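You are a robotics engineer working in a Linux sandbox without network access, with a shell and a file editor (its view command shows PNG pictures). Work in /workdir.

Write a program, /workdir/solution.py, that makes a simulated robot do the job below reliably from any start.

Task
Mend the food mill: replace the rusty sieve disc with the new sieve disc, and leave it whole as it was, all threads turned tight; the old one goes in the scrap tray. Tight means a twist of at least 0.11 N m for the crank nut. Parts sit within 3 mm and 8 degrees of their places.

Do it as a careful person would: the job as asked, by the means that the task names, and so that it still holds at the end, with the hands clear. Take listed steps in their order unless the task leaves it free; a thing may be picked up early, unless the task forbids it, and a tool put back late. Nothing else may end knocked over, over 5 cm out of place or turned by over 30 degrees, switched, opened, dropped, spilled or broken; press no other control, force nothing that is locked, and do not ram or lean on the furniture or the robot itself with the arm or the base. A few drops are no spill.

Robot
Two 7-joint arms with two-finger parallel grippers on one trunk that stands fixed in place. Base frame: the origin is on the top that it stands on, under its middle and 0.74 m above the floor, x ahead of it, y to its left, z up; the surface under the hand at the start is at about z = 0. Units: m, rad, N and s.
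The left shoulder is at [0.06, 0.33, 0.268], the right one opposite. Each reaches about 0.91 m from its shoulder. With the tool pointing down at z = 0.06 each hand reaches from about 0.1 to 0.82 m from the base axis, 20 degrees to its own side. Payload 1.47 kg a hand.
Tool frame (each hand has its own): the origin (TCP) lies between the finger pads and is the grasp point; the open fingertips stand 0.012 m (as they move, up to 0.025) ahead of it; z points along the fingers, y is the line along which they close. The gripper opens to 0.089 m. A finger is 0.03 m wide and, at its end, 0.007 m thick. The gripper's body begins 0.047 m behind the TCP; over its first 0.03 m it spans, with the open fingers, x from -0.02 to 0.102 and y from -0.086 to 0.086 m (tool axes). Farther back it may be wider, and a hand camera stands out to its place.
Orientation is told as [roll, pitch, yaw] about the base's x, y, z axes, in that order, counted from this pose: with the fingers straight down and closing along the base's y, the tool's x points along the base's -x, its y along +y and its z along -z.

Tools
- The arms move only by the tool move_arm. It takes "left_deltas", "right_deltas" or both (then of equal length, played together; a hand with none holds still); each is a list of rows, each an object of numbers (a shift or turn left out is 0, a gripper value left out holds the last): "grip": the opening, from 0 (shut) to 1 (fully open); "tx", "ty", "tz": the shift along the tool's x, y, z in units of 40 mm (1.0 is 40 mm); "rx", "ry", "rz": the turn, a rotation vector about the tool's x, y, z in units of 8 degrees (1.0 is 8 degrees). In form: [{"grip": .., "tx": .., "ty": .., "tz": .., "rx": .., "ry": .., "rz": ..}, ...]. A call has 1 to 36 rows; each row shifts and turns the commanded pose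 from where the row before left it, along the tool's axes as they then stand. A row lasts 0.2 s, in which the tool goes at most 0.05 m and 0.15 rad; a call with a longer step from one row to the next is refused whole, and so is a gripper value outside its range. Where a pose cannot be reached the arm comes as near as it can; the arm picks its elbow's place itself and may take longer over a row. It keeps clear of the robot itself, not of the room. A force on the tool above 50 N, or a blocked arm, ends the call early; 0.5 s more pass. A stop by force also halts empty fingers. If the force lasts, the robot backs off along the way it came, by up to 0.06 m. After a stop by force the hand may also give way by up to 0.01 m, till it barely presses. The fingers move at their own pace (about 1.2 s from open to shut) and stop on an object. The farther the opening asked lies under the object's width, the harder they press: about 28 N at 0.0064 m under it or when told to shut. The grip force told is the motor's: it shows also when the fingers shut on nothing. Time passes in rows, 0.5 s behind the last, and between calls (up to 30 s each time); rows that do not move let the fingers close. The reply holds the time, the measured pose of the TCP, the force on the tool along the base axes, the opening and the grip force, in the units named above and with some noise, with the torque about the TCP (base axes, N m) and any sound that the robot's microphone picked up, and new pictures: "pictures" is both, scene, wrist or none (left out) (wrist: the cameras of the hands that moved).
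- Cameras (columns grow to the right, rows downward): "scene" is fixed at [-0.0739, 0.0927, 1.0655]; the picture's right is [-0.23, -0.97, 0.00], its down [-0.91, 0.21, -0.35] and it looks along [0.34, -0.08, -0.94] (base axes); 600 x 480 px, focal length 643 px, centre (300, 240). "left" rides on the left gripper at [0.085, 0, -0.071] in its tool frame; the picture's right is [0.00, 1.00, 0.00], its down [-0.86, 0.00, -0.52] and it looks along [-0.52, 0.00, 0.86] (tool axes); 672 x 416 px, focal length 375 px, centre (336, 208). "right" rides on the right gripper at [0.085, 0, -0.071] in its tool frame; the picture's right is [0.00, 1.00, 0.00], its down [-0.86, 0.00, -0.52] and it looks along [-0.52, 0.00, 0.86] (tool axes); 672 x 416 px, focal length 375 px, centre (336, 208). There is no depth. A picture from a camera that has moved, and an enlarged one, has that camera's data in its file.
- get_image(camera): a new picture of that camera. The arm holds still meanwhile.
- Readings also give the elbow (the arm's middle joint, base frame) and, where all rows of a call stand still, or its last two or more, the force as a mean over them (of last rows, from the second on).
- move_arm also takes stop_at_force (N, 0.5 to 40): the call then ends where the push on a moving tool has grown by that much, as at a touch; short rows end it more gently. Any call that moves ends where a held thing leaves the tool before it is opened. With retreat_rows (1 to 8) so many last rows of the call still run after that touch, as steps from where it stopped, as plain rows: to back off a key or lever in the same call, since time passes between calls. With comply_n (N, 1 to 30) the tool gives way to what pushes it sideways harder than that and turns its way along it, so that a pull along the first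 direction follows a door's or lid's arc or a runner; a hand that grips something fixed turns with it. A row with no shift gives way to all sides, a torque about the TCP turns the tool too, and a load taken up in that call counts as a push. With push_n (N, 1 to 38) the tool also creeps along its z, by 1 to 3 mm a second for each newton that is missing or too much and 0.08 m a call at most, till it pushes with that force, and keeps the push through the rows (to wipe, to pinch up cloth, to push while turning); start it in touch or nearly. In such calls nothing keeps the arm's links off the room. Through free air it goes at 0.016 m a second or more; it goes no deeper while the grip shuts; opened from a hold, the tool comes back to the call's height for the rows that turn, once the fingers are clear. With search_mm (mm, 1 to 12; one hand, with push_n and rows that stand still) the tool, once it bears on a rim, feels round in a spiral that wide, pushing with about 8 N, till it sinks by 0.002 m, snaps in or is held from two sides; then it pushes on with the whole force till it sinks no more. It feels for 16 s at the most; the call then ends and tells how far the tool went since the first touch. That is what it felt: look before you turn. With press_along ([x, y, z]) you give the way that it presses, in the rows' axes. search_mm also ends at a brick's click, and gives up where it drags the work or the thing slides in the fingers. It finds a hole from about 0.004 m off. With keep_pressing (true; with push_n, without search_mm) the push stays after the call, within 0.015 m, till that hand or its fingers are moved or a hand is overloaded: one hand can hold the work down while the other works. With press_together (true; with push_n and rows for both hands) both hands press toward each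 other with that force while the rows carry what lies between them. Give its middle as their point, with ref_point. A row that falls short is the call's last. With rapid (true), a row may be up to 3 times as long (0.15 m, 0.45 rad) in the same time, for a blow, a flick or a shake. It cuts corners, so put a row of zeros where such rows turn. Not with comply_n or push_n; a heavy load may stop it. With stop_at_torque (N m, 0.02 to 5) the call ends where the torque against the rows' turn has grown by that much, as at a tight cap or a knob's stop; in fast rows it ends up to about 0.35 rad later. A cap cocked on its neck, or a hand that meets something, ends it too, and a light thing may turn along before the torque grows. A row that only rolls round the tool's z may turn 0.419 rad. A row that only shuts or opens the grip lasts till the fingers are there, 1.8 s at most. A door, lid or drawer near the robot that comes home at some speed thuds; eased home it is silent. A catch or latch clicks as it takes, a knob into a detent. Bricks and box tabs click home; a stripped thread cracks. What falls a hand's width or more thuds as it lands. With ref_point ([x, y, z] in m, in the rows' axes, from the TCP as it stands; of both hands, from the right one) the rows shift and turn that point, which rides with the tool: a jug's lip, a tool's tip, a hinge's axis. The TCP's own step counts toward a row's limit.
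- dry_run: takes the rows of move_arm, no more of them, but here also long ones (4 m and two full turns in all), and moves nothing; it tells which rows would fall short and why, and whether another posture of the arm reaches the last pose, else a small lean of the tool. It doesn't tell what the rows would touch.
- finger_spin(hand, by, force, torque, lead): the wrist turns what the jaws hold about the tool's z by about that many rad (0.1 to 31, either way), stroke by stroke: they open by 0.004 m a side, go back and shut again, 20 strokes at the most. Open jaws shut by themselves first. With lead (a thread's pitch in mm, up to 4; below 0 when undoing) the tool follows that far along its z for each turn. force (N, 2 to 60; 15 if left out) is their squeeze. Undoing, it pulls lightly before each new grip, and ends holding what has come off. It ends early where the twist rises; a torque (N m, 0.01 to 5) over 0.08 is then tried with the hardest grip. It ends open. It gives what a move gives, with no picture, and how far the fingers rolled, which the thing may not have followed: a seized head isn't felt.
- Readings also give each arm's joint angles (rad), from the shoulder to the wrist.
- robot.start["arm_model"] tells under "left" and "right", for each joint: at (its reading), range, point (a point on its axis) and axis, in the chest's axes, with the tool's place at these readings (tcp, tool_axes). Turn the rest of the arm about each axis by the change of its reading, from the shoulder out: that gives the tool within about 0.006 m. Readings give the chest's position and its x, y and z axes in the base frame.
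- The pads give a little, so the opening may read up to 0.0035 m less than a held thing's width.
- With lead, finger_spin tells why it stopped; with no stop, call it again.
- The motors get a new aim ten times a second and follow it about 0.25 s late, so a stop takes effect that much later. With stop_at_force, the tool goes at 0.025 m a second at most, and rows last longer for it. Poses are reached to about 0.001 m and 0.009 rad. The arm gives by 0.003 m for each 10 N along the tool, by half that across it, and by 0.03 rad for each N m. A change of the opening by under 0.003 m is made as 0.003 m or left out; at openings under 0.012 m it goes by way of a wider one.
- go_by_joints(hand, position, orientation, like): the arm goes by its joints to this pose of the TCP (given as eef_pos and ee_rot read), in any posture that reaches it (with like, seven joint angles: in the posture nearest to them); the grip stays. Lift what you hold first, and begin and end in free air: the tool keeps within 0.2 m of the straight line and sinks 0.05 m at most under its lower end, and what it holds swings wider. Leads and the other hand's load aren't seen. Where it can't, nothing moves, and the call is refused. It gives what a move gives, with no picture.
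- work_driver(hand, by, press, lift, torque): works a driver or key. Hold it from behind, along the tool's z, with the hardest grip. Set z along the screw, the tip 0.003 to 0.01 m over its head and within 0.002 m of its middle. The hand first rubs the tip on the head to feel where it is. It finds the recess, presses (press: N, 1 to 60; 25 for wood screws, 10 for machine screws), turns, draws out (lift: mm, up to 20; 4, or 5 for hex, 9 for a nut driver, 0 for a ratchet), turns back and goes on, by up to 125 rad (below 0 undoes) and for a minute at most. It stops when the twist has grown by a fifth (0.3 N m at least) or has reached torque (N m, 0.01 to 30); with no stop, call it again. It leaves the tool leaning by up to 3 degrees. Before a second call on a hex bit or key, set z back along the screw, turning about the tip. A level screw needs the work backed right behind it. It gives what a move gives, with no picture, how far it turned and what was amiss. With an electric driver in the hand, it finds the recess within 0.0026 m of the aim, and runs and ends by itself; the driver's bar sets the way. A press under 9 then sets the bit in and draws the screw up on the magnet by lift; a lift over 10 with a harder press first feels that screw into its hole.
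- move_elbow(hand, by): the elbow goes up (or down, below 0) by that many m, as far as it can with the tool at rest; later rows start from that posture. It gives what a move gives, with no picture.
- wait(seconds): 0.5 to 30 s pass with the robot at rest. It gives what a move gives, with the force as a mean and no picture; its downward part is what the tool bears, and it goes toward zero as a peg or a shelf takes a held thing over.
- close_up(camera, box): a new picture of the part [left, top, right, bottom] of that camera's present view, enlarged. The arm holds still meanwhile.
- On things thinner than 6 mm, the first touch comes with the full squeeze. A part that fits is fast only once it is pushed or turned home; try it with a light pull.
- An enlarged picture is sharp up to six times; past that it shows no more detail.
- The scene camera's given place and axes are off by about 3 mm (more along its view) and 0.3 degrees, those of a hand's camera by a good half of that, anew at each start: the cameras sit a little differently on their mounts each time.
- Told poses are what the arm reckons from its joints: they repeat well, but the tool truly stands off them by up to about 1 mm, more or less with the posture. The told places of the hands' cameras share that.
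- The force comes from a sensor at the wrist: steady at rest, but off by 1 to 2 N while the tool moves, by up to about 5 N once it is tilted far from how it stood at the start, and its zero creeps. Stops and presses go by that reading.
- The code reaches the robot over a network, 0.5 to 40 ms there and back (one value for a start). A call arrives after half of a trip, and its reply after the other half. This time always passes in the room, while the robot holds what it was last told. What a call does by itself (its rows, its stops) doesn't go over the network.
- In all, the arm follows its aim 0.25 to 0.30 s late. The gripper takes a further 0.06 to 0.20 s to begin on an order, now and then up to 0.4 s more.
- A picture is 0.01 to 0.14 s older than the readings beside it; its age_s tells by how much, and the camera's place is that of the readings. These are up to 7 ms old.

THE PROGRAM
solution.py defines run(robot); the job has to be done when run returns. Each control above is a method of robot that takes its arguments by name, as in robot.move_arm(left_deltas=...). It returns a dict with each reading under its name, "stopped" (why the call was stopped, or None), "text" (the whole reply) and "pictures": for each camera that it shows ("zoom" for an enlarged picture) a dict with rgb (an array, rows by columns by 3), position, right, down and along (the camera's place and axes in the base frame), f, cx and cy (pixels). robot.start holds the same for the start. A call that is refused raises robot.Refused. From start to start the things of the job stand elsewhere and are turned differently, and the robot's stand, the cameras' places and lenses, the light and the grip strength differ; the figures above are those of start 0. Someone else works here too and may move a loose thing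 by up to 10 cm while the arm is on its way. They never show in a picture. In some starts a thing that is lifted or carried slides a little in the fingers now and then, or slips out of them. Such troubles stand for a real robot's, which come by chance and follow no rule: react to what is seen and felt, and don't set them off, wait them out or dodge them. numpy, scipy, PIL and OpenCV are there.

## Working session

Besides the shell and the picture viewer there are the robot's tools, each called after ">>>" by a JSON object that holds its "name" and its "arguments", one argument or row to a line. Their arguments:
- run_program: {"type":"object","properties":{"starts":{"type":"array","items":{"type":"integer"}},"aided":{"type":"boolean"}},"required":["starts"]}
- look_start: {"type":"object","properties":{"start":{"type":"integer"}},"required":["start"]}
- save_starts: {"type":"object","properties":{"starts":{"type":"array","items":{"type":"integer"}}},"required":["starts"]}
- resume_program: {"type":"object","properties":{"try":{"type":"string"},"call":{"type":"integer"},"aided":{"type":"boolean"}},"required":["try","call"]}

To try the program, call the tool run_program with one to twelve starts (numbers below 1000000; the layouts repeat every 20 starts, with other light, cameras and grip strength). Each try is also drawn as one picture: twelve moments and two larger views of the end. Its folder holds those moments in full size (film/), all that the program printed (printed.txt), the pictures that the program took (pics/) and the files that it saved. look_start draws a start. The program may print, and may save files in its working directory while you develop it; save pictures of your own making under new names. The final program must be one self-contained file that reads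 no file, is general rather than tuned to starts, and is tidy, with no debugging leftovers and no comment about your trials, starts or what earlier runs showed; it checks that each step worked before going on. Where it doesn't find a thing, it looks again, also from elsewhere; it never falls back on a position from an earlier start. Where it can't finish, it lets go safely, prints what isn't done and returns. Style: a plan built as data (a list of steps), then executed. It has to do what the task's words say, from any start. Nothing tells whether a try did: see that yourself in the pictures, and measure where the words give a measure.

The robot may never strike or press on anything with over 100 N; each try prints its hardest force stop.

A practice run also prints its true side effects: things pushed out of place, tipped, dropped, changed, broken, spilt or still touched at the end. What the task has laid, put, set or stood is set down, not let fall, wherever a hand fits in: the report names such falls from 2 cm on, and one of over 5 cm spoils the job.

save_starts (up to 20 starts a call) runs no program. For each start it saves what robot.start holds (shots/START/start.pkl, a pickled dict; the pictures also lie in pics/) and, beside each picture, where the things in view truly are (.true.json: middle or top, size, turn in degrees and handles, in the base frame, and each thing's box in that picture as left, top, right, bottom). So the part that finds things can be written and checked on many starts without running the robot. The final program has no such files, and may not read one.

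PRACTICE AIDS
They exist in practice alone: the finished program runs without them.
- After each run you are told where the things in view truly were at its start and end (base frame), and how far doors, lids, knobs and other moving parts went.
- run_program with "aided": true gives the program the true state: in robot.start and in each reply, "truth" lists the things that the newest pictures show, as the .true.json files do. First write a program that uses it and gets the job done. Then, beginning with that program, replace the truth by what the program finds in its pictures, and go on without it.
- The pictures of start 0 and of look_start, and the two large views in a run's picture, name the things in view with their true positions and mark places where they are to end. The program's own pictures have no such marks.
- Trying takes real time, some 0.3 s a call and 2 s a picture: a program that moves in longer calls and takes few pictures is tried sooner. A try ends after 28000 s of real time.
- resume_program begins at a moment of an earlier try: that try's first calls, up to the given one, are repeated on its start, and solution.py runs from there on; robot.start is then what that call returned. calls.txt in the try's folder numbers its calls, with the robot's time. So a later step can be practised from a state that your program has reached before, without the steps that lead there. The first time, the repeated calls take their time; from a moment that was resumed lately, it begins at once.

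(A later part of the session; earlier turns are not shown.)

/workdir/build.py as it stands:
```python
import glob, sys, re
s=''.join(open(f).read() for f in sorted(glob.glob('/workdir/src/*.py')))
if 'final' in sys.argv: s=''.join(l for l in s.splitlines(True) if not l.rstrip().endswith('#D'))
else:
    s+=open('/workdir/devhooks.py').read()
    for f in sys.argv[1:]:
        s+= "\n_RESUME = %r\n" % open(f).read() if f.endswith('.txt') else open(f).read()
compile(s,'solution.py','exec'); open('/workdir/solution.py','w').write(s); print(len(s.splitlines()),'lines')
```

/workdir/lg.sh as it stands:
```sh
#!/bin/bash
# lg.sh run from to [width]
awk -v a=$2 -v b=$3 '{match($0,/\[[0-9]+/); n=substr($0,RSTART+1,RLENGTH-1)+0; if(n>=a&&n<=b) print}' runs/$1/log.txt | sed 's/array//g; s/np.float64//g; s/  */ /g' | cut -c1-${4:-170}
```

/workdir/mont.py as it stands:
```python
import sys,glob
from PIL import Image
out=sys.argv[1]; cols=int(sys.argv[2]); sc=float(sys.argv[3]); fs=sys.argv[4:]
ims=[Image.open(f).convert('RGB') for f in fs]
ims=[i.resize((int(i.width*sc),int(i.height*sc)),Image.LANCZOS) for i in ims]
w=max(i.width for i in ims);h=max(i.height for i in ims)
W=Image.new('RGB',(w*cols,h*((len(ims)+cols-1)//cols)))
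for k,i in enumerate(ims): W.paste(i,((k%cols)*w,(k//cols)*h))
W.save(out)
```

```bash
cd /workdir; cat src/j_job.py src/k_plan.py
```

```text
# ---------------------------------------------------------------- the job

AIMS = [(0, 0), (1, 0), (-1, 0), (0, 1), (0, -1), (2, 0), (-2, 0)]      # in units of a part's play
TIGHT = 0.165           # the twist that the nut is turned to
DRAG = 0.07             # how far the crank turns along with it at the last
BACKLASH = 0.055        # how far the crank turns on its square before the paddle follows


class Job(Handling):
    """The actions that the plan is made of. After trouble and recover, each can be begun again."""

    def over_tray_floor(self, hand):
        """The hand's pose with its part just over the tray's rim, and so that three sides of the tray are in view."""
        pose = self.placing(hand, self.lying[TRAY].p + TRAY_FLOOR * UP)
        return Pose(pose.p + 0.03 * UP - 0.025 * heading(pose.yaw), pose.R)

    def beside_tray(self, hand, target):
        """The nearest pose from which the held part can be brought in level to the target."""
        relief, options = self.relief(), []
        body = np.vstack([hull(0.04), hand.hold.apply(hand.part.shape.cloud[::10])]) @ target.R.T
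        for offset in np.vstack([ring(radius, 0.0, 20) for radius in (0.14, 0.17, 0.2)]):
            pose = Pose(target.p + offset, target.R)
            way = [*np.linspace(target.p, pose.p, 4)[1:], *np.linspace(pose.p, pose.raised(0.12).p, 4)[1:]]
            crossing = sum(self.over_tray(point, -hand.part.radius) for point in np.linspace(hand.pose.p, pose.p, 12))
            crowding = relief.crowding(np.vstack([body + point for point in way]))
            options.append((2 * apart(hand.pose.p, pose.p) + 0.7 * crossing + hand.strain(pose) + crowding, (pose, target), pose))
        return self.first_in_reach(hand, options, 4) or target

    def scrap(self, part):
        """Brings the part in low from the side, since it must not fall into the tray, and sets it down there."""
        if self.is_scrapped(part):
            return
        hand = self.fetch(part)
        for _ in range(5):
            hand.travel(self.beside_tray(hand, self.over_tray_floor(hand)))
            self.see_hold(hand, self.look(hand))
            target = self.over_tray_floor(hand)
            hand.go(Pose(at_height(hand.pose.p, target.p[2]), hand.pose.R))
            if not hand.slide(target, 5, slowly=0.001):
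                raise Trouble(f'the {part.name} met something on its way to the tray')
            hand.play([STILL])
            view = self.look(hand)
            hold_seen = self.see_hold(hand, view)
            if self.track(hand, view, TRAY) < 0.03:
                break
        else:
            raise Trouble('the tray does not stay in its place')
        self.set_down(hand, self.lying[TRAY].p + TRAY_FLOOR * UP, hold_seen)
        if not self.is_scrapped(part):
            raise Trouble(f'the {part.name} does not lie in the tray')

    # -------- putting a part on the post

    def seat_of(self, hand, part):
        """Where the held part has to come to lie."""
        if part is CRANK:
            paddle = self.pose_of(PADDLE)
            return Pose.at(at_height(paddle.p, part.seat_z), paddle.yaw + self.seats[CRANK].yaw - self.seats[PADDLE].yaw)
        if part is PADDLE:
            return self.mill @ self.seats[part]
        wrist = hand.side * 2.5 if part is NUT else hand.easy_roll - np.pi
        return Pose.at(at_height(self.mill.p, part.seat_z), hand.yaw_with_wrist(self.mill.p, wrist) + hand.hold.yaw)

    def bring(self, part):
        """Fetches the part, once all that goes under it is in, and holds it over the post; gives the hand and the seat."""
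        for lower in STACK[:STACK.index(part)]:
            self.fit(lower)
        hand = self.fetch(part)
        for _ in range(5):
            if not part.is_held_true(hand.hold):
                break
            seat = self.seat_of(hand, part)
            hand.travel(Pose(at_height(seat.p, CLEAR_Z + 0.002), seat.R) @ hand.hold.inverse())
            view = self.look(hand)
            if not self.see_hold(hand, view):
                break
            if self.track_mill(hand, view) < 0.008 and part.is_held_true(hand.hold):
                if part is CRANK:       # it may hide the paddle's square, and the blades look alike
                    before = self.fitted[PADDLE].yaw
                    seen = self.mill.inverse() @ self.see_in_place(hand, view, PADDLE)
                    self.fitted[PADDLE] = Pose.at(seen.p, before + wrap(seen.yaw - before, 2 * np.pi / len(BLADES)))
                return hand, self.seat_of(hand, part)
        raise Trouble(f'the {part.name} cannot be brought true over the post')

    def is_seated(self, part):
        return part in self.fitted and self.fitted[part].p[2] < part.seat_z + 0.005

    def fit(self, part):
        """Slides the part onto the post, trying next to the aim where it meets an edge."""
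        if self.is_seated(part):
            return
        hand, seat = self.bring(part)
        if not any(self.enter(hand, part, Pose(seat.p + hand.pose.R @ [x, y, 0] * part.play, seat.R)) for x, y in AIMS):
            raise Trouble(f'the {part.name} does not go onto the post')
        if part is CRANK:       # turned to where it stood, with the paddle
            seat = Pose.at(seat.p, (self.mill @ self.seats[part]).yaw + DRAG)
            held = hand.pose @ hand.hold
            turn = wrap(seat.yaw - held.yaw)
            hand.go(held.nudged(np.r_[np.zeros(5), turn + BACKLASH * np.sign(turn)], np.zeros(3)) @ hand.hold.inverse())
        hand.let_go()
        self.lose(part, seat)       # until it has been seen there
        hand.rise()
        view = self.look(hand)
        if self.track_mill(hand, view) > 0.015:
            raise Trouble('the mill has moved')
        self.put(part, Pose(at_height(self.mill.p, part.seat_z), seat.R))
        self.see_in_place(hand, view, part, loose=True)
        if not self.is_seated(part):
            raise Trouble(f'the {part.name} stands too high')
        if part is not CRANK:
            self.fitted[part] = Pose.at(part.seat_z * UP, self.fitted[part].yaw)

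    def over_entry(self, hand, part, seat):
        """Brings the part to just above where it slides on; gives the hand's pose for the seated part."""
        home = seat @ hand.hold.inverse()
        start = home.raised(part.entry_z - part.seat_z + 0.004)
        if hand.pose.p[2] > start.p[2] + 0.004:
            hand.settle(Pose(at_height(start.p, hand.pose.p[2]), start.R), 0.0015)
            if hand.feel(start, 4, slowly=0.003):
                raise Trouble(f'the {part.name} met something over the post')
        else:
            hand.go(Pose(at_height(hand.pose.p, start.p[2]), hand.pose.R))
        hand.settle(start, 0.4 * part.play)
        return home

    def enter(self, hand, part, seat):
        """One try at sliding the part down to that seat; tells whether it got there."""
        home = self.over_entry(hand, part, seat)
        depth = part.entry_z - part.seat_z
        note('enter', hand.pose.p, home.p)  #D
        if hand.feel(home.raised(depth - 0.007), 4, slowly=0.02, crawl=0.0015) and hand.pose.p[2] > home.p[2] + depth - 0.004:
            note('stalled', hand.pose.p[2] - home.p[2] - depth, hand.reading('force'))  #D
            return False
        lowest = max(home.p[2], PALM_Z + 0.002)
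        hand.slide(Pose(at_height(home.p, lowest - 0.003 * (lowest == home.p[2])), home.R), 5, slowly=0.008)
        note('down', hand.pose.p[2] - lowest, hand.reading('force'))  #D
        if hand.pose.p[2] > home.p[2] + 0.019:      # from lower down it slides home when it is let go
            raise Trouble(f'the {part.name} sticks on the post')
        return True

    # -------- the nut

    def start_nut(self):
        """Sets the nut on the post and turns it under a light push; a light pull shows whether its thread has taken."""
        hand, seat = self.bring(NUT)
        if not hand.feel(self.over_entry(hand, NUT, seat), 3, slowly=0.02, crawl=0.0015):
            raise Trouble('the nut did not meet the post')
        nut = hand.pose @ hand.hold
        note('nut on post', nut.p, hand.reading('force'))  #D
        angles = np.arange(0.135, hand.room_to_turn(-1), 0.135)
        hand.part = None
        self.lose(NUT, nut)         # until it is known to be fast
        hand.play(hand.rows_through([Pose.at(nut.p, nut.yaw - angle) @ hand.hold.inverse() for angle in angles]), push_n=4)
        nut = hand.pose @ hand.hold
        note('first stroke', nut.p, hand.reading('force'), hand.wrist)  #D
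        fast = hand.tug()
        del self.lost[NUT]
        if not fast:
            hand.part = NUT
            raise Trouble('the thread does not take')
        self.fitted[NUT], self.free_turn = Pose(nut.p[2] * UP), self.free_turn - angles[-1]
        if hand.pose.tilt > 0.03 or apart(hand.pose.p, nut.p) > 0.0015:
            hand.play([grip_row(hand.opening + 0.012)])
            hand.settle(Pose.at(nut.p - NUT.true_holds[0].pose.p[2] * UP, hand.pose.yaw), 0.0008)
            hand.shut_on(NUT, hand.gripped_width)

    def tighten(self):
        if self.working.opening > self.working.gripped_width + 0.005:
            self.start_nut()
        hand = self.working
        for _ in range(16):
            self.regrip_nut(hand, -1)
            fast = min(hand.room_to_turn(-1), max(0.0, self.free_turn - 2.3))
            slow = max(0.0, hand.room_to_turn(-1) - fast - 0.1)
            rows = roll_rows(-fast, 0.41, PITCH) + roll_rows(-slow, 0.13, PITCH)
            bears = hand.play(rows + [STILL], stop_at_torque=0.07 if slow else 0.12)
            self.nut_turned(-fast - slow)
            note('do', fast, slow, bears, hand.pose.p, hand.twist, hand.opening, hand.wrist)  #D
            if bears and self.snug(hand):
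                hand.let_go()
                return
        raise Trouble('the nut does not get tight')

    def snug(self, hand):
        """Turns on in small steps and reads the twist at rest; tells whether the nut is tight."""
        if hand.room_to_turn(-1) < 1.0:
            self.regrip_nut(hand, -1)
        twists = []
        while len(twists) < 26:
            hand.play(([] if twists else [HOLD_DOWN]) + roll_rows(-0.044, 0.1) + [STILL] * 2)
            twists.append(hand.twist)
            note('snug', hand.twist, hand.opening, hand.reading('force'), hand.pose.p, np.degrees(hand.pose.yaw))  #D
            if twists[-1] >= TIGHT or min(twists[-8:]) >= 0.125 and len(twists) >= 8:
                return True
            if len(twists) >= 7 and max(twists[-7:]) < 0.04:
                break
        return False

    # -------- at the end, and after trouble

    def look_into_mill(self, hand, turn=0.0):
        hand.travel(hand.over(self.mill.p, 0.18, hand.easy_roll + turn), opening=0.06)
        view = self.look(hand)
        if self.track_mill(hand, view) > 0.015:
            raise Trouble('the mill has moved')
        return view

    def inspect(self):
        """Looks from two sides whether every part sits in its place."""
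        hand = self.working
        views = [self.look_into_mill(hand, turn) for turn in (0.0, 1.5 if hand.easy_roll < np.pi else -1.5)]
        for part in reversed(STACK):
            seat = self.mill @ self.seats[part]
            pose = find_near(views, part, Pose(seat.p, self.pose_of(part).R), self.in_the_way(hand, but=part), loose=True)
            compare(part.name, pose)  #D
            if pose is None or np.linalg.norm(pose.p - seat.p) > 0.004 or pose.tilt > 0.14:
                raise Trouble(f'the {part.name} does not sit in its place')
            self.fitted[part] = self.mill.inverse() @ pose

    def clear_hands(self):
        for hand in (self.left, self.right):
            hand.rest()

    def empty_hands(self):
        for hand in (self.left, self.right):
            if not hand.part and (hand.opening < 0.036 or hand.reading('finger_force') > 3):
                hand.let_go()
            hand.rise(by_feel=True)
            if hand.part:
                self.park(hand)

    def recover(self):
        """Empties the hands, finds what is lost, and stands every loose part upright on the open table."""
        self.empty_hands()
        for thing in list(self.lost):
            self.seek(thing)
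        for part in sorted(set(self.lying) - {TRAY}, key=lambda part: (stands(self.lying[part]), part.radius)):
            self.lay_aside(part)
        if PADDLE in self.fitted and CRANK not in self.fitted:      # a knock may have turned it
            self.see_in_place(self.working, self.look_into_mill(self.working), PADDLE, loose=True)


# ---------------------------------------------------------------- the plan

@dataclass
class Step:
    aim: str
    action: object
    arguments: tuple = ()
    tries: int = 20


PLAN = [
    Step('find the mill, the tray and the new disc', Job.survey, tries=2),
    Step('note how the mill is built', Job.study_mill),
    Step('undo the crank nut and lay it aside', Job.lay_aside, (NUT,)),
    Step('lift the crank off and lay it aside', Job.lay_aside, (CRANK,)),
    Step('lift the paddle out and lay it aside', Job.lay_aside, (PADDLE,)),
    Step('put the rusty disc in the scrap tray', Job.scrap, (OLD_DISC,)),
    Step('put the new disc in', Job.fit, (NEW_DISC,)),
    Step('put the paddle back', Job.fit, (PADDLE,)),
    Step('put the crank back', Job.fit, (CRANK,)),
    Step('start the crank nut on its thread', Job.start_nut),
    Step('turn the crank nut tight', Job.tighten),
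    Step('check that the mill is whole', Job.inspect, tries=2),
    Step('take the hands clear', Job.clear_hands),
]
LAST_RESORT = [
    Step('set down what is held', Job.empty_hands, tries=3),
    Step('take the hands clear', Job.clear_hands, tries=1),
]


def carry_out(job, step):
    """Tries the step, recovering after each trouble; tells whether it is done."""
    for attempt in range(step.tries):
        try:
            if attempt and step in PLAN:
                job.recover()
            note('=====', step.aim); snapshot(job, step, attempt)  #D
            step.action(job, *step.arguments)
            return True
        except Exception as trouble:
            print(f'{step.aim}: {trouble}')
            trace(trouble)  #D
            if isinstance(trouble, PartLost):
                job.lose(trouble.part, trouble.pose)
    return False


def run(robot):
    job = Job(robot)
    for number, step in enumerate(PLAN):
        if skip(job, number): continue  #D
        if not carry_out(job, step):
            for resort in LAST_RESORT:
                carry_out(job, resort)
            print('Not done: ' + '; '.join(rest.aim for rest in PLAN[number:]))
            return
    print('The mill is mended.')
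```

```bash
cd /workdir; cat src/f_hand.py
```

```text
# ---------------------------------------------------------------- the arms

TO_TOOL = np.array([-1.0, 1.0, -1.0])       # from a hand's axes to its tool's
STILL = {'tx': 0.0}
FULL_OPENING = 0.0888
EMPTY_OPENING = 0.0105                      # fingers that shut farther have lost their part, even if they hold the post
LIGHT_PULL = 3.5                            # more than any part weighs, and less than the mill
WRIST_LIMIT = 2.75
BODY_Z, WRIST_Z = 0.047, 0.247              # where the gripper's body begins, and the wrist's middle, over the TCP
CLEAR_Z = 0.145                             # above the mill and all that lies on the table
TALL, HAND_RADIUS = 0.27, 0.135             # how high an unknown thing may be, and how far the gripper's body stands out
LOOK_DOWN = 0.45                            # the pitch at which the camera looks about straight down


class PartLost(Trouble):
    """A part has left the fingers, or has to be let go."""

    def __init__(self, part, pose, why):
        super().__init__(f'the {part.name} {why}')
        self.part, self.pose = part, pose


class OutOfReach(Trouble):
    """The arm fell short of a pose."""


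class Link:
    """The robot, with its newest readings."""

    def __init__(self, robot):
        self.robot, self.readings = robot, dict(robot.start)

    def call(self, control, **arguments):
        try:
            reply = getattr(self.robot, control)(**arguments)
        except self.robot.Refused as refusal:
            raise Trouble(f'{control} was refused: {refusal}') from refusal
        self.readings.update(reply)
        log_call(self, control, arguments, reply)  #D
        return reply


def row_between(a, b):
    shift = TO_TOOL * (a.R.T @ (b.p - a.p)) / 0.04
    turn = TO_TOOL * Rotation.from_matrix(a.R.T @ b.R).as_rotvec() / np.radians(8)
    return dict(zip(('tx', 'ty', 'tz', 'rx', 'ry', 'rz'), map(float, np.r_[shift, turn])))


def roll_rows(angle, rate, lead=0.0):
    """Rows that turn about the fingers' axis, anticlockwise from above, and rise by lead for each turn."""
    count = int(np.ceil(abs(angle) / rate))
    return [{'rz': float(-angle / count / np.radians(8)), 'tz': float(-lead * angle / count / (2 * np.pi) / 0.04)} for _ in range(count)]


def lift_row(by):
    return {'tz': -by / 0.04}


def grip_row(opening):
    return {'grip': float(min(1.0, opening / FULL_OPENING))}


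@cache
def hull(opening):
    """Points that fill the fingers and cover the gripper's body and the wrist, in the hand's frame."""
    wrist = [ring(radius, z, 24) for radius, z in ((0.05, 0.13), (0.076, 0.2), (0.11, 0.215), (0.126, 0.25))]
    boxes = finger_boxes(opening) + [((-0.102, -0.086, z), (0.02, 0.086, z)) for z in (BODY_Z, 0.08)]
    return np.vstack([lattice(*box, 0.007) for box in boxes] + wrist)


@cache
def swept_hull(opening, width):
    """Like hull, for a hand that comes down and shuts its fingers to that width."""
    return np.vstack([hull(opening) + by * UP for by in (0, 0.03, 0.06)] + [lattice(*box, 0.005) for box in finger_boxes(width)[::4]])


def fits_round(points, hold):
    """Whether the fingers can come down round these points (hand's frame) and shut for this hold."""
    x, y, z = points[:, 0], np.abs(points[:, 1]), points[:, 2]
    in_the_way = (x > -0.102) & (x < 0.02) & (y < 0.086) & (z > BODY_Z - 0.003)
    for low, high in finger_boxes(hold.opening)[:4]:
        in_the_way |= (np.abs(x) < high[0]) & (y > hold.width / 2 + 0.002) & (y < high[1]) & (z > low[2])
    return not in_the_way.any()


class Hand:
    """One arm. Its roll is the hand's yaw counted from the line out of its base; the wrist allows 0 to 2 pi."""

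    def __init__(self, link, name, table):
        self.link, self.name, self.table = link, name, table
        self.side = 1 if name == 'left' else -1
        self.base = np.array([0.06, 0.33 * self.side, 0.0])
        self.mount, self.palette = None, None       # of its camera
        self.part, self.hold = None, None           # what it holds, with that part's pose in its frame
        self.idle_force = 0.0                       # the upward force that it read before it last gripped
        self.gripped_width = 0.0                    # and the opening after that
        self.tried = []                             # poses that are not worth a second try

    def reading(self, name):
        return self.link.readings[f'{self.name}_{name}']

    @property
    def pose(self):
        return Pose(np.array(self.reading('eef_pos')), Rotation.from_euler('xyz', self.reading('ee_rot')).as_matrix())

    @property
    def opening(self):
        return self.reading('opening')

    @property
    def wrist(self):
        return self.reading('joint angles')[6]

    @property
    def twist(self):
        return self.reading('wrist_torque')[2]

    def bearing(self, point):
        return float(np.arctan2(point[1] - self.base[1], point[0] - self.base[0]))

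    def yaw_for(self, point, roll):
        return self.bearing(point) + self.side * roll

    def yaw_with_wrist(self, point, wrist):
        """The hand's yaw over the point with its wrist at that angle, in the arm's present posture."""
        return self.pose.yaw + self.bearing(point) - self.bearing(self.pose.p) + self.side * (wrist - self.wrist)

    def roll_for(self, point, yaw):
        return (self.side * (yaw - self.bearing(point))) % (2 * np.pi)

    @property
    def easy_roll(self):
        return float(np.clip(self.wrist + np.pi, 0.9, 5.4))

    def over(self, point, z, roll, pitch=0.0):
        return Pose.at(at_height(point, z), self.yaw_for(point, roll), pitch)

    def room_to_turn(self, direction):
        """How far the wrist can still turn anticlockwise (direction 1) or clockwise (-1)."""
        return WRIST_LIMIT - self.side * direction * self.wrist

    def strain(self, pose):
        """How awkward the pose is for the arm; from 1 on it is hardly in reach."""
        roll, wrist = self.roll_for(pose.p, pose.yaw), pose.backed(WRIST_Z).p
        span = np.linalg.norm(wrist - self.base - 0.268 * UP)
        return (0.02 * abs(roll - self.easy_roll) + max(0.0, abs(roll - np.pi) - 2.45)
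                + 10 * max(0.0, 0.22 - span, span - 0.66) + 30 * max(0.0, 0.16 - self.past_trunk(wrist)))

    def past_trunk(self, places):
        """How near to the trunk's axis the line from the arm's base to these places comes."""
        offsets = (places - self.base) * (1, 1, 0)
        share = np.clip(-(offsets @ self.base) / ((offsets ** 2).sum(axis=-1) + 1e-9), 0, 1)
        return np.linalg.norm(self.base + offsets * share[..., None], axis=-1)

    def discomfort(self, places):
        """How far places on the table lie outside the ring that is easy to reach, behind the trunk or by the other arm."""
        reach, from_other = (np.linalg.norm((places - self.base * (1, way, 0))[..., :2], axis=-1) for way in (1, -1))
        excesses = 0.28 - reach, reach - 0.58, 0.2 - self.past_trunk(places), 0.18 - places[..., 0], 0.36 - from_other
        return sum(np.maximum(0, excess) for excess in excesses)

    def give_up(self, why):
        part, self.part = self.part, None
        return PartLost(part, self.pose @ self.hold, why)

    def play(self, rows, **options):
        """Plays the rows; tells whether a stop that the options ask for ended them."""
        for first in range(0, len(rows), 36):
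            stopped = self.link.call('move_arm', **{f'{self.name}_deltas': rows[first:first + 36]}, **options)['stopped']
            if self.part and ('left the tool' in (stopped or '') or self.opening < min(EMPTY_OPENING, self.gripped_width - 0.005)):
                raise self.give_up('slipped out of the fingers')
            if stopped and options and 'asked' in stopped:
                return True
            if stopped:
                raise Trouble(stopped)
        return False

    def path(self, a, b, step, most=np.inf):
        """Poses from a to b, the wrist's way round and wide of the arm's own base."""
        sweep, turn = wrap(self.bearing(b.p) - self.bearing(a.p)), wrap(b.yaw - a.yaw)
        if min(a.p[2], b.p[2]) > CLEAR_Z + 0.02:
            turn = min(turn + np.array([-2, 0, 2]) * np.pi,
                       key=lambda t: max(abs(self.wrist + self.side * (t - sweep)), 2.9) + 0.01 * abs(t))

        def place(share):
            point = a.p + share * (b.p - a.p)
            least = min(0.27, (1 - share) * apart(a.p, self.base) + share * apart(b.p, self.base))
            return point + heading(self.bearing(point)) * max(0.0, least - apart(point, self.base))

        length = 20 * np.linalg.norm(np.diff([place(share) for share in np.linspace(0, 1, 21)], axis=0), axis=1).max()
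        count = int(np.clip(np.ceil(max(length / step, (abs(turn) + np.linalg.norm(b.lean - a.lean)) / 0.14)), 1, most))
        return [Pose(place(share), turned((a.yaw + share * turn) * UP) @ turned(a.lean + share * (b.lean - a.lean)))
                for share in np.arange(1, count + 1) / count]

    def rows_through(self, poses):
        return [row_between(a, b) for a, b in zip([self.pose] + poses, poses)]

    def is_at(self, target):
        return np.linalg.norm(self.pose.p - target.p) < 0.008 and self.pose.angle_to(target) < 0.08

    def go(self, target, step=0.035, opening=None):
        """Goes to the pose and comes to rest there."""
        rows = self.rows_through(self.path(self.pose, target, step))
        if opening is not None:
            rows[0].update(grip_row(opening))
        self.play(rows + [STILL] * 3)
        if not self.is_at(target):
            self.tried.append(target)
            raise OutOfReach(f'the {self.name} hand fell short of {target.p.round(3)}')

    def settle(self, target, tolerance):
        for _ in range(5):
            if apart(self.pose.p, target.p) < tolerance and self.pose.angle_to(target) < 0.012:
                return
            self.go(target)

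    def feel(self, target, force, slowly=0.01, crawl=0.002):
        """Goes to the pose, at a crawl over the last stretch; tells whether it met a push before."""
        here = self.pose
        way = np.linalg.norm(target.p - here.p)
        near = Pose(target.p + (here.p - target.p) * slowly / way, target.R) if way > slowly else here
        poses = ([] if near is here else self.path(here, near, 0.005)) + self.path(near, target, crawl)
        return self.play(self.rows_through(poses), stop_at_force=force)

    def slide(self, target, force, slowly=0.01):
        """Feels on through a passing drag; tells whether it got there."""
        for _ in range(4):
            before = self.pose.p
            if not self.feel(target, force, slowly):
                return True
            note('drag', self.pose.p, target.p, self.reading('force'), self.opening)  #D
            if np.linalg.norm(self.pose.p - before) < 0.002:
                break
        return False

    def lowest(self, R):
        """How far under the TCP the lowest point of the hand or of its part lies, in this attitude."""
        points = np.vstack([hull(0.04)] + ([self.hold.apply(self.part.shape.cloud)] if self.part else []))
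        return float(-(points @ R[2]).min())

    def clear(self, pose):
        """The pose, raised if need be until the hand and its part pass over everything."""
        return Pose(at_height(pose.p, max(pose.p[2], CLEAR_Z + self.lowest(pose.R))), pose.R)

    def rise(self, by_feel=False):
        """Up to the clear height. A hand that leans first draws back along its fingers, and ends upright."""
        if self.pose.tilt > 0.2 and self.pose.p[2] < 0.11:
            self.slide(self.pose.backed(0.06), LIGHT_PULL, slowly=0.001)
        up = self.clear(self.pose)
        with suppress(OutOfReach):
            if up.p[2] > self.pose.p[2] + 0.006:
                if not by_feel:
                    self.go(up, step=0.02)
                elif not self.slide(up, LIGHT_PULL, slowly=0.001):
                    raise self.give_up('is caught') if self.part else Trouble(f'the {self.name} hand is caught')
        if up.tilt > 0.5:
            upright = self.clear(Pose.at(up.p, up.yaw))
            with suppress(OutOfReach):
                self.go(upright)
            self.arrive(upright)

    def route(self, target):
        """Poses at the clear height from here to over the target, with the hand upright on the way."""
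        if apart(self.pose.p, target.p) < 0.02 and self.pose.angle_to(target) < 0.3:
            return []
        first, last = self.clear(self.pose), self.clear(target)
        ending = ([self.clear(Pose.at(last.p, last.yaw))] if last.tilt > 0.5 else []) + [last]
        return [first] + self.detour(first, ending[0]) + ending

    def detour(self, a, b):
        """Poses between a and b that draw the hand up and in from what may be tall; none if the straight way is free."""
        room = self.table.headroom()
        if min(a.p[2], b.p[2]) > TALL + 0.05 or room(np.linspace(a.p, b.p, 20)).min() > HAND_RADIUS:
            return []
        rays = np.array([heading(angle) for angle in np.linspace(self.bearing(a.p), self.bearing(b.p), 20)])
        reach = max(np.arange(0.7, 0.27, -0.02), key=lambda reach: min(HAND_RADIUS, room(self.base + reach * rays).min()))
        high = [Pose(at_height(pose.p, max(pose.p[2], TALL - BODY_Z + 0.01)), pose.R) for pose in (a, b)]
        drawn = [Pose(pose.p - max(0.0, apart(pose.p, self.base) - reach) * ray, pose.R) for pose, ray in zip(high, rays[[0, -1]])]
        stops = [a, high[0], *drawn, high[1], b]
        return [pose for before, pose in zip(stops, stops[1:-1]) if np.linalg.norm(pose.p - before.p) > 0.01 or pose.angle_to(before) > 0.1]

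    def reaches(self, *targets):
        """Whether a dry run gets to the first pose and on through the others, be it with some straying on the way."""
        if any(apart(pose.p, targets[0].p) < 0.03 and pose.angle_to(targets[0]) < 0.25 for pose in self.tried):
            return False
        stops = [self.pose] + self.route(targets[0]) + list(targets)
        legs = [self.path(a, b, 0.08, most=6) for a, b in zip(stops, stops[1:])]
        reply = self.link.call('dry_run', **{f'{self.name}_deltas': self.rows_through(list(chain(*legs)))})
        short = re.search(r'fall short: row (?:\d+, )*(\d+)', reply['text'])
        return not short or int(short[1]) < sum(map(len, legs[:-len(targets)]))

    def travel(self, target, opening=None):
        """Goes to the pose over whatever is in the way."""
        if self.route(target):
            self.rise()
        stops = self.route(target)[1:]
        for stop in stops:
            if stop.p[2] < TALL and self.table.headroom()(stop.p) < 0.1 and self.feel(stop, 8, slowly=0.001):
                self.tried.append(target)
                raise Trouble(f'the {self.name} hand met something on its way')
            with suppress(OutOfReach):
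                self.go(stop, opening=opening)
        if stops:
            self.arrive(stops[-1])
            self.raise_elbow()
        if stops and stops[-1].p[2] == target.p[2]:
            return
        if not stops and opening is not None:
            self.play([grip_row(opening)])
        if target.p[2] < min(self.pose.p[2] - 0.01, self.clear(target).p[2]) and self.feel(target, 6, slowly=0.001):
            self.tried.append(target)
            raise Trouble(f'the {self.name} hand met something on its way down')
        self.go(target, step=0.02)

    def arrive(self, target):
        """Where the arm has fallen short of a pose in free air, goes there by way of its natural posture high over the table."""
        if self.is_at(target):
            return
        with suppress(OutOfReach):
            self.go(self.clear(self.pose.raised(-0.1)).raised(0.1))
        high = Pose(at_height(target.p, max(target.p[2], self.pose.p[2])), target.R)
        like = [-self.side * self.bearing(target.p), -0.5, 0.0, 2.4, 0.0, 1.3, self.roll_for(target.p, target.yaw) - np.pi]
        try:
            self.link.call('go_by_joints', hand=self.name, position=high.p.tolist(), like=[float(angle) for angle in like],
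                           orientation=Rotation.from_matrix(high.R).as_euler('xyz').tolist())
        except Trouble as trouble:
            raise OutOfReach(str(trouble)) from trouble
        self.go(target)

    def raise_elbow(self):
        """An elbow that has sunk aside uses up the wrist's range."""
        if self.pose.tilt < 0.2 and abs(wrap(self.wrist + np.pi - self.roll_for(self.pose.p, self.pose.yaw))) > 0.55:
            self.link.call('move_elbow', hand=self.name, by=0.3)

    def rest(self):
        place = self.base + 0.32 * heading(self.side) + 0.36 * UP
        if np.linalg.norm(self.pose.p - place) > 0.03:
            self.travel(self.over(place, place[2], self.easy_roll))

    def shut_on(self, part, width):
        self.idle_force = self.reading('force')[2]
        self.play([grip_row(0.0)])
        self.gripped_width = self.opening
        if abs(self.opening - width) > 0.0032:
            raise Trouble(f'the fingers shut to {self.opening} m, not on the {part.name}')

    def let_go(self):
        self.part = None
        self.play([grip_row(max(self.opening + 0.016, 0.038 if self.opening > 0.01 else 0.0))])

    def regrip(self, height, direction):
        """Opens a little, winds the wrist back for a stroke in that direction and shuts again at that height."""
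        self.play([grip_row(self.gripped_width + 0.01)] + roll_rows(-direction * self.room_to_turn(-direction), 0.41) + [STILL] * 2)
        self.play([lift_row(height - self.pose.p[2]), STILL, grip_row(0.0)])
        if abs(self.opening - self.gripped_width) > 0.004:
            raise Trouble(f'the {self.name} hand lost its grip')

    def tug(self):
        """Pulls a millimetre at a time and reads the force at rest; tells whether what it holds is fast."""
        for count in range(1, 7):
            self.play([lift_row(0.001)] + [STILL] * 3)
            note('tug', self.pose.p[2], self.reading('force'), self.idle_force)  #D
            if self.reading('force')[2] < self.idle_force - 2.5:
                self.play([lift_row(-0.001 * count)])
                return True
        return False
```

```bash
cd /workdir; sed -n 60,125p runs/061_start403/log.txt | cut -c1-220
```

```text
  [88 172s] tug 0.1475 [0.0, 0.0, -0.1] 0.0
  [89 173s] tug 0.1495 [-0.2, -0.1, -0.2] 0.0
  [90 174s] tug 0.1505 [-0.2, -0.1, 0.0] 0.0
  [91 175s] tug 0.1511 [-0.1, 0.0, 0.0] 0.0
  [92 177s] spot [ 0.38 -0.25  0.  ] 0.4147
  [93 177s] chosen right 0.0147 35 0 [ 0.38   -0.25    0.0275] [-0. -0.  0.] 1.05
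  [97 185s] held crank nut 0.458 [ -4.8  -0.5 -27.5] [-0.1998  0.3364  0.    ] 0.0 | 0.6973 [ -5.7   0.4 -26.9] [ 0.1633 -0.1786  0.    ] 0.0001
  [97 185s] held crank nut 0.3548 [-2.9  0.3 -9.9] [-114.6 -137.9   -0. ] -5.4218 | 0.426 [-6.5  0.4 -9.3] [112.  120.8  -0. ] 0.7596
  [97 185s] held crank nut 0.426 [-6.5  0.4 -9.3] [112.  120.8  -0. ] 0.7596 | 0.426 [-6.5  0.4 -9.3] [112.  120.8  -0. ] 0.7596
  [97 185s]    truth crank nut err mm [-0.7  2.1  0.3] yaw 90.8 39.0 tilt 0.8 1 at [0.377, -0.247, 0.099]
  [97 185s] ground 96 96
  [98 185s] chosen right 0.016 35 0 [ 0.3773 -0.2549  0.0269] [-0.0018 -0.242   0.    ] 2.2375
  [104 200s] contact True 0.0004 0.2421
  [107 204s] standing crank nut [(0.65, array([ 0.379, -0.25 ,  0.   ]), 1.0)]
  [107 204s]    truth crank nut err mm [-0.4  1.6 -0.5] yaw 22.4 -30.0 tilt 0.0 0 at [0.379, -0.252, 0.009]
  [107 204s] ===== lift the crank off and lay it aside
  [108 204s] chosen right 0.0089 2 0 [ 0.2217 -0.0879  0.122 ] [0. 0. 0.] 2.8998
  [111 208s] rim 0.8783 [ 0.2162 -0.0858  0.    ]
  [111 208s]    truth food mill bowl err mm [-0.7  1.5  0. ] yaw -110.0 -112.0 tilt 0.0 0 at [0.244, -0.043, 0.059]
  [111 208s] near crank 0.7901 [217.2 -84.6  99.2] -108.2199 [ 2.  21.1 -0. ] 1
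  [111 208s]    truth crank err mm [-0.3  1.7 -0.6] yaw -108.2 -108.0 tilt 21.2 21 at [0.206, -0.12, 0.104]
  [115 215s] near crank 0.8322 [217.1 -84.8  99.4] -108.102 [ 2.  21.3  0. ] 1
  [115 215s]    truth crank err mm [-0.4  1.5 -0.5] yaw -108.1 -108.0 tilt 21.4 21 at [0.206, -0.12, 0.104]
  [117 217s] drag [ 0.213  -0.0939  0.126 ] [ 0.2131 -0.0939  0.1983] [0.3, -0.2, 0.1] 0.0328
  [117 217s] PRINT lift the crank off and lay it aside: the crank is caught
  [125 232s] rim 0.9621 [ 0.2158 -0.086   0.    ]
  [125 232s] handle 0.8742 -112.1914
  [125 232s]    truth food mill bowl err mm [-1.1  1.4  0. ] yaw -112.2 -112.0 tilt 0.0 0 at [0.244, -0.043, 0.059]
  [125 232s] near paddle 0.4438 [216.3 -85.6  36. ] -108.1235 [ 0.  0. -0.] 2
  [125 232s] anchors 612
  [125 232s] anchors 0
  [125 232s] anchors 161
  [125 232s] fallen crank 0.53x329@(0.216,-0.084,0.100)/21 0.32x325@(0.213,-0.084,0.090)/13 0.25x284@(0.192,-0.157,0.096)/170
  [125 232s]    truth crank err mm [-1.2  1.9 -0.2] yaw -107.9 -107.0 tilt 21.4 21 at [0.206, -0.12, 0.104]
  [125 232s] ===== lift the crank off and lay it aside
  [126 232s] chosen right 0.1233 2 0 [ 0.212  -0.0937  0.1257] [ 2.1 21.3 -0. ] 2.8828
  [128 248s] rim 0.8944 [ 0.216 -0.086  0.   ]
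  [128 248s]    truth food mill bowl err mm [-0.9  1.4  0. ] yaw -112.2 -112.0 tilt 0.0 0 at [0.244, -0.043, 0.059]
  [128 248s] near crank 0.783 [216.4 -84.4  99.4] -107.9779 [ 2.  21.2  0. ] 1
  [128 248s]    truth crank err mm [-1.   1.8 -0.4] yaw -108.0 -107.0 tilt 21.2 21 at [0.206, -0.12, 0.104]
  [132 254s] near crank 0.8452 [216.4 -84.5  99.5] -107.7935 [ 1.7 21.4  0. ] 1
  [132 254s]    truth crank err mm [-0.8  1.7 -0.5] yaw -107.8 -107.0 tilt 21.5 21 at [0.206, -0.12, 0.104]
  [134 259s] spot [ 0.43 -0.46  0.  ] 0.5037
  [135 259s] chosen right 0.0001 35 0 [ 0.4593 -0.4656  0.0285] [ 0.4316 -0.3586 -0.    ] 3.0105
  [139 267s] held crank 0.8551 [  0.   -0.8 -27.4] [-0.4  2.5  0. ] 0.5331 | 0.8447 [ -1.2  -0.8 -26.3] [-0.4  5.4  0. ] 0.618
  [139 267s]    truth crank err mm [0.3 1.3 0.2] yaw 169.3 169.0 tilt 2.1 2 at [0.427, -0.46, 0.107]
  [139 267s] ground 67 67
  [140 267s] chosen right 0.0 35 0 [ 0.4605 -0.4664  0.0274] [ 0.4 -2.5 -0. ] 3.0097
  [142 274s] contact True 0.0009 0.2552
  [145 277s] standing crank [(0.79, array([ 0.459, -0.466,  0.   ]), 1.0)]
  [145 277s]    truth crank err mm [-0.3  0.8 -0.2] yaw 169.5 169.0 tilt 0.0 0 at [0.428, -0.461, 0.017]
  [145 277s] ===== lift the paddle out and lay it aside
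  [146 277s] chosen right 0.0008 42 0 [ 0.216 -0.086  0.1  ] [0. 0. 0.] 2.8832
  [149 284s] rim 0.8932 [ 0.2159 -0.0859  0.    ]
  [149 284s]    truth food mill bowl err mm [-1.   1.5  0. ] yaw -112.2 -112.0 tilt 0.0 0 at [0.244, -0.043, 0.059]
  [152 288s] near paddle 0.7152 [216.3 -85.4  36. ] -108.3557 [0. 0. 0.] 1
  [152 288s]    truth paddle err mm [-0.5  1.1  0. ] yaw -108.4 -108.0 tilt 0.0 0 at [0.214, -0.095, 0.07]
  [155 296s] spot [ 0.27 -0.52  0.  ] 0.6845
  [156 296s] chosen right 0.0178 35 0 [ 0.2695 -0.5199  0.0621] [ 0.      0.1146 -0.    ] 2.5491
  [161 307s] held paddle 0.6959 [  1.8  -1.1 -63.9] [-0.174   0.2408  0.    ] 2.2461 | 0.6869 [  1.6  -0.3 -63.7] [0.1901 0.1722 0.    ] 3.3085
  [161 307s]    truth paddle err mm [-0.3  0.6  0.1] yaw 173.4 174.0 tilt 0.4 0 at [0.26, -0.518, 0.122]
  [161 307s] ground 76 75
  [162 307s] chosen right 0.0127 35 0 [ 0.2719 -0.5212  0.0622] [ 0.1814 -0.2353  0.    ] 2.5514
  [164 315s] contact True 0.002 0.2577
  [167 318s] standing paddle [(0.79, array([ 0.27 , -0.521,  0.   ]), 1.0)]
  [167 318s]    truth paddle err mm [-0.4  0.9 -0. ] yaw 173.9 174.0 tilt 0.0 0 at [0.261, -0.521, 0.034]
```

```bash
cd /workdir; python3 build.py; cat f.sh ends.sh yaws.py
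```

```text
2350 lines
#!/bin/bash
./lg.sh $1 $2 $3 ${4:-170} | grep -v "truth food\|handle\|rim \|tug\|undo \|snug\|anchors\|ground\| dry "
#!/bin/bash
# ends.sh run : montage of the last picture of each try
python3 mont.py a.png 4 0.7 $(for d in runs/$1_start*; do ls $d/pics/*.png | sort -t/ -k4 -V | tail -1; done)
ls -d runs/$1_start* | tr '\n' ' '
import sys,glob,pickle,numpy as np,re
for r in sys.argv[1:]:
  for d in sorted(glob.glob(f'/workdir/runs/{r}*')):
    try: L=pickle.load(open(d+'/views.pkl','rb'))
    except Exception: continue
    log=open(d+'/log.txt').read(); marks=[(int(m[1]),m[2]) for m in re.finditer(r'\[(\d+) \d+s\] ===== (.*)',log)]
    rel=lambda e,k:(e['truth'][k]['yaw']-e['truth']['food mill bowl']['yaw']) if k in e['truth'] and 'food mill bowl' in e['truth'] else None
    out=[]
    for k in ('mill paddle','mill crank'):
        y0=next((rel(e,k) for e in L if rel(e,k) is not None),None); s=k[5:]+':'
        for aim in ('put the crank back','start the crank nut','check that'):
            n=[n for n,a in marks if a.startswith(aim)]
            if not n or y0 is None: continue
            es=[e for e in L if rel(e,k) is not None and (e['n']>n[-1] if aim!='put the crank back' else False)] if aim=='check that' else [e for e in L if rel(e,k) is not None and e['n']<=n[-1]][::-1]
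            if es and not (k=='mill crank' and aim=='put the crank back'): s+=f" {(rel(es[0],k)-y0+180)%360-180:+.0f}"
        out.append(s)
    b=[e['truth']['food mill bowl'] for e in L if 'food mill bowl' in e['truth']]
    print(d[-11:],*out,'| bowl', b and (round(b[-1]['yaw']-b[0]['yaw']), np.round((np.array(b[-1]['centre'])-b[0]['centre'])*1e3)))
```

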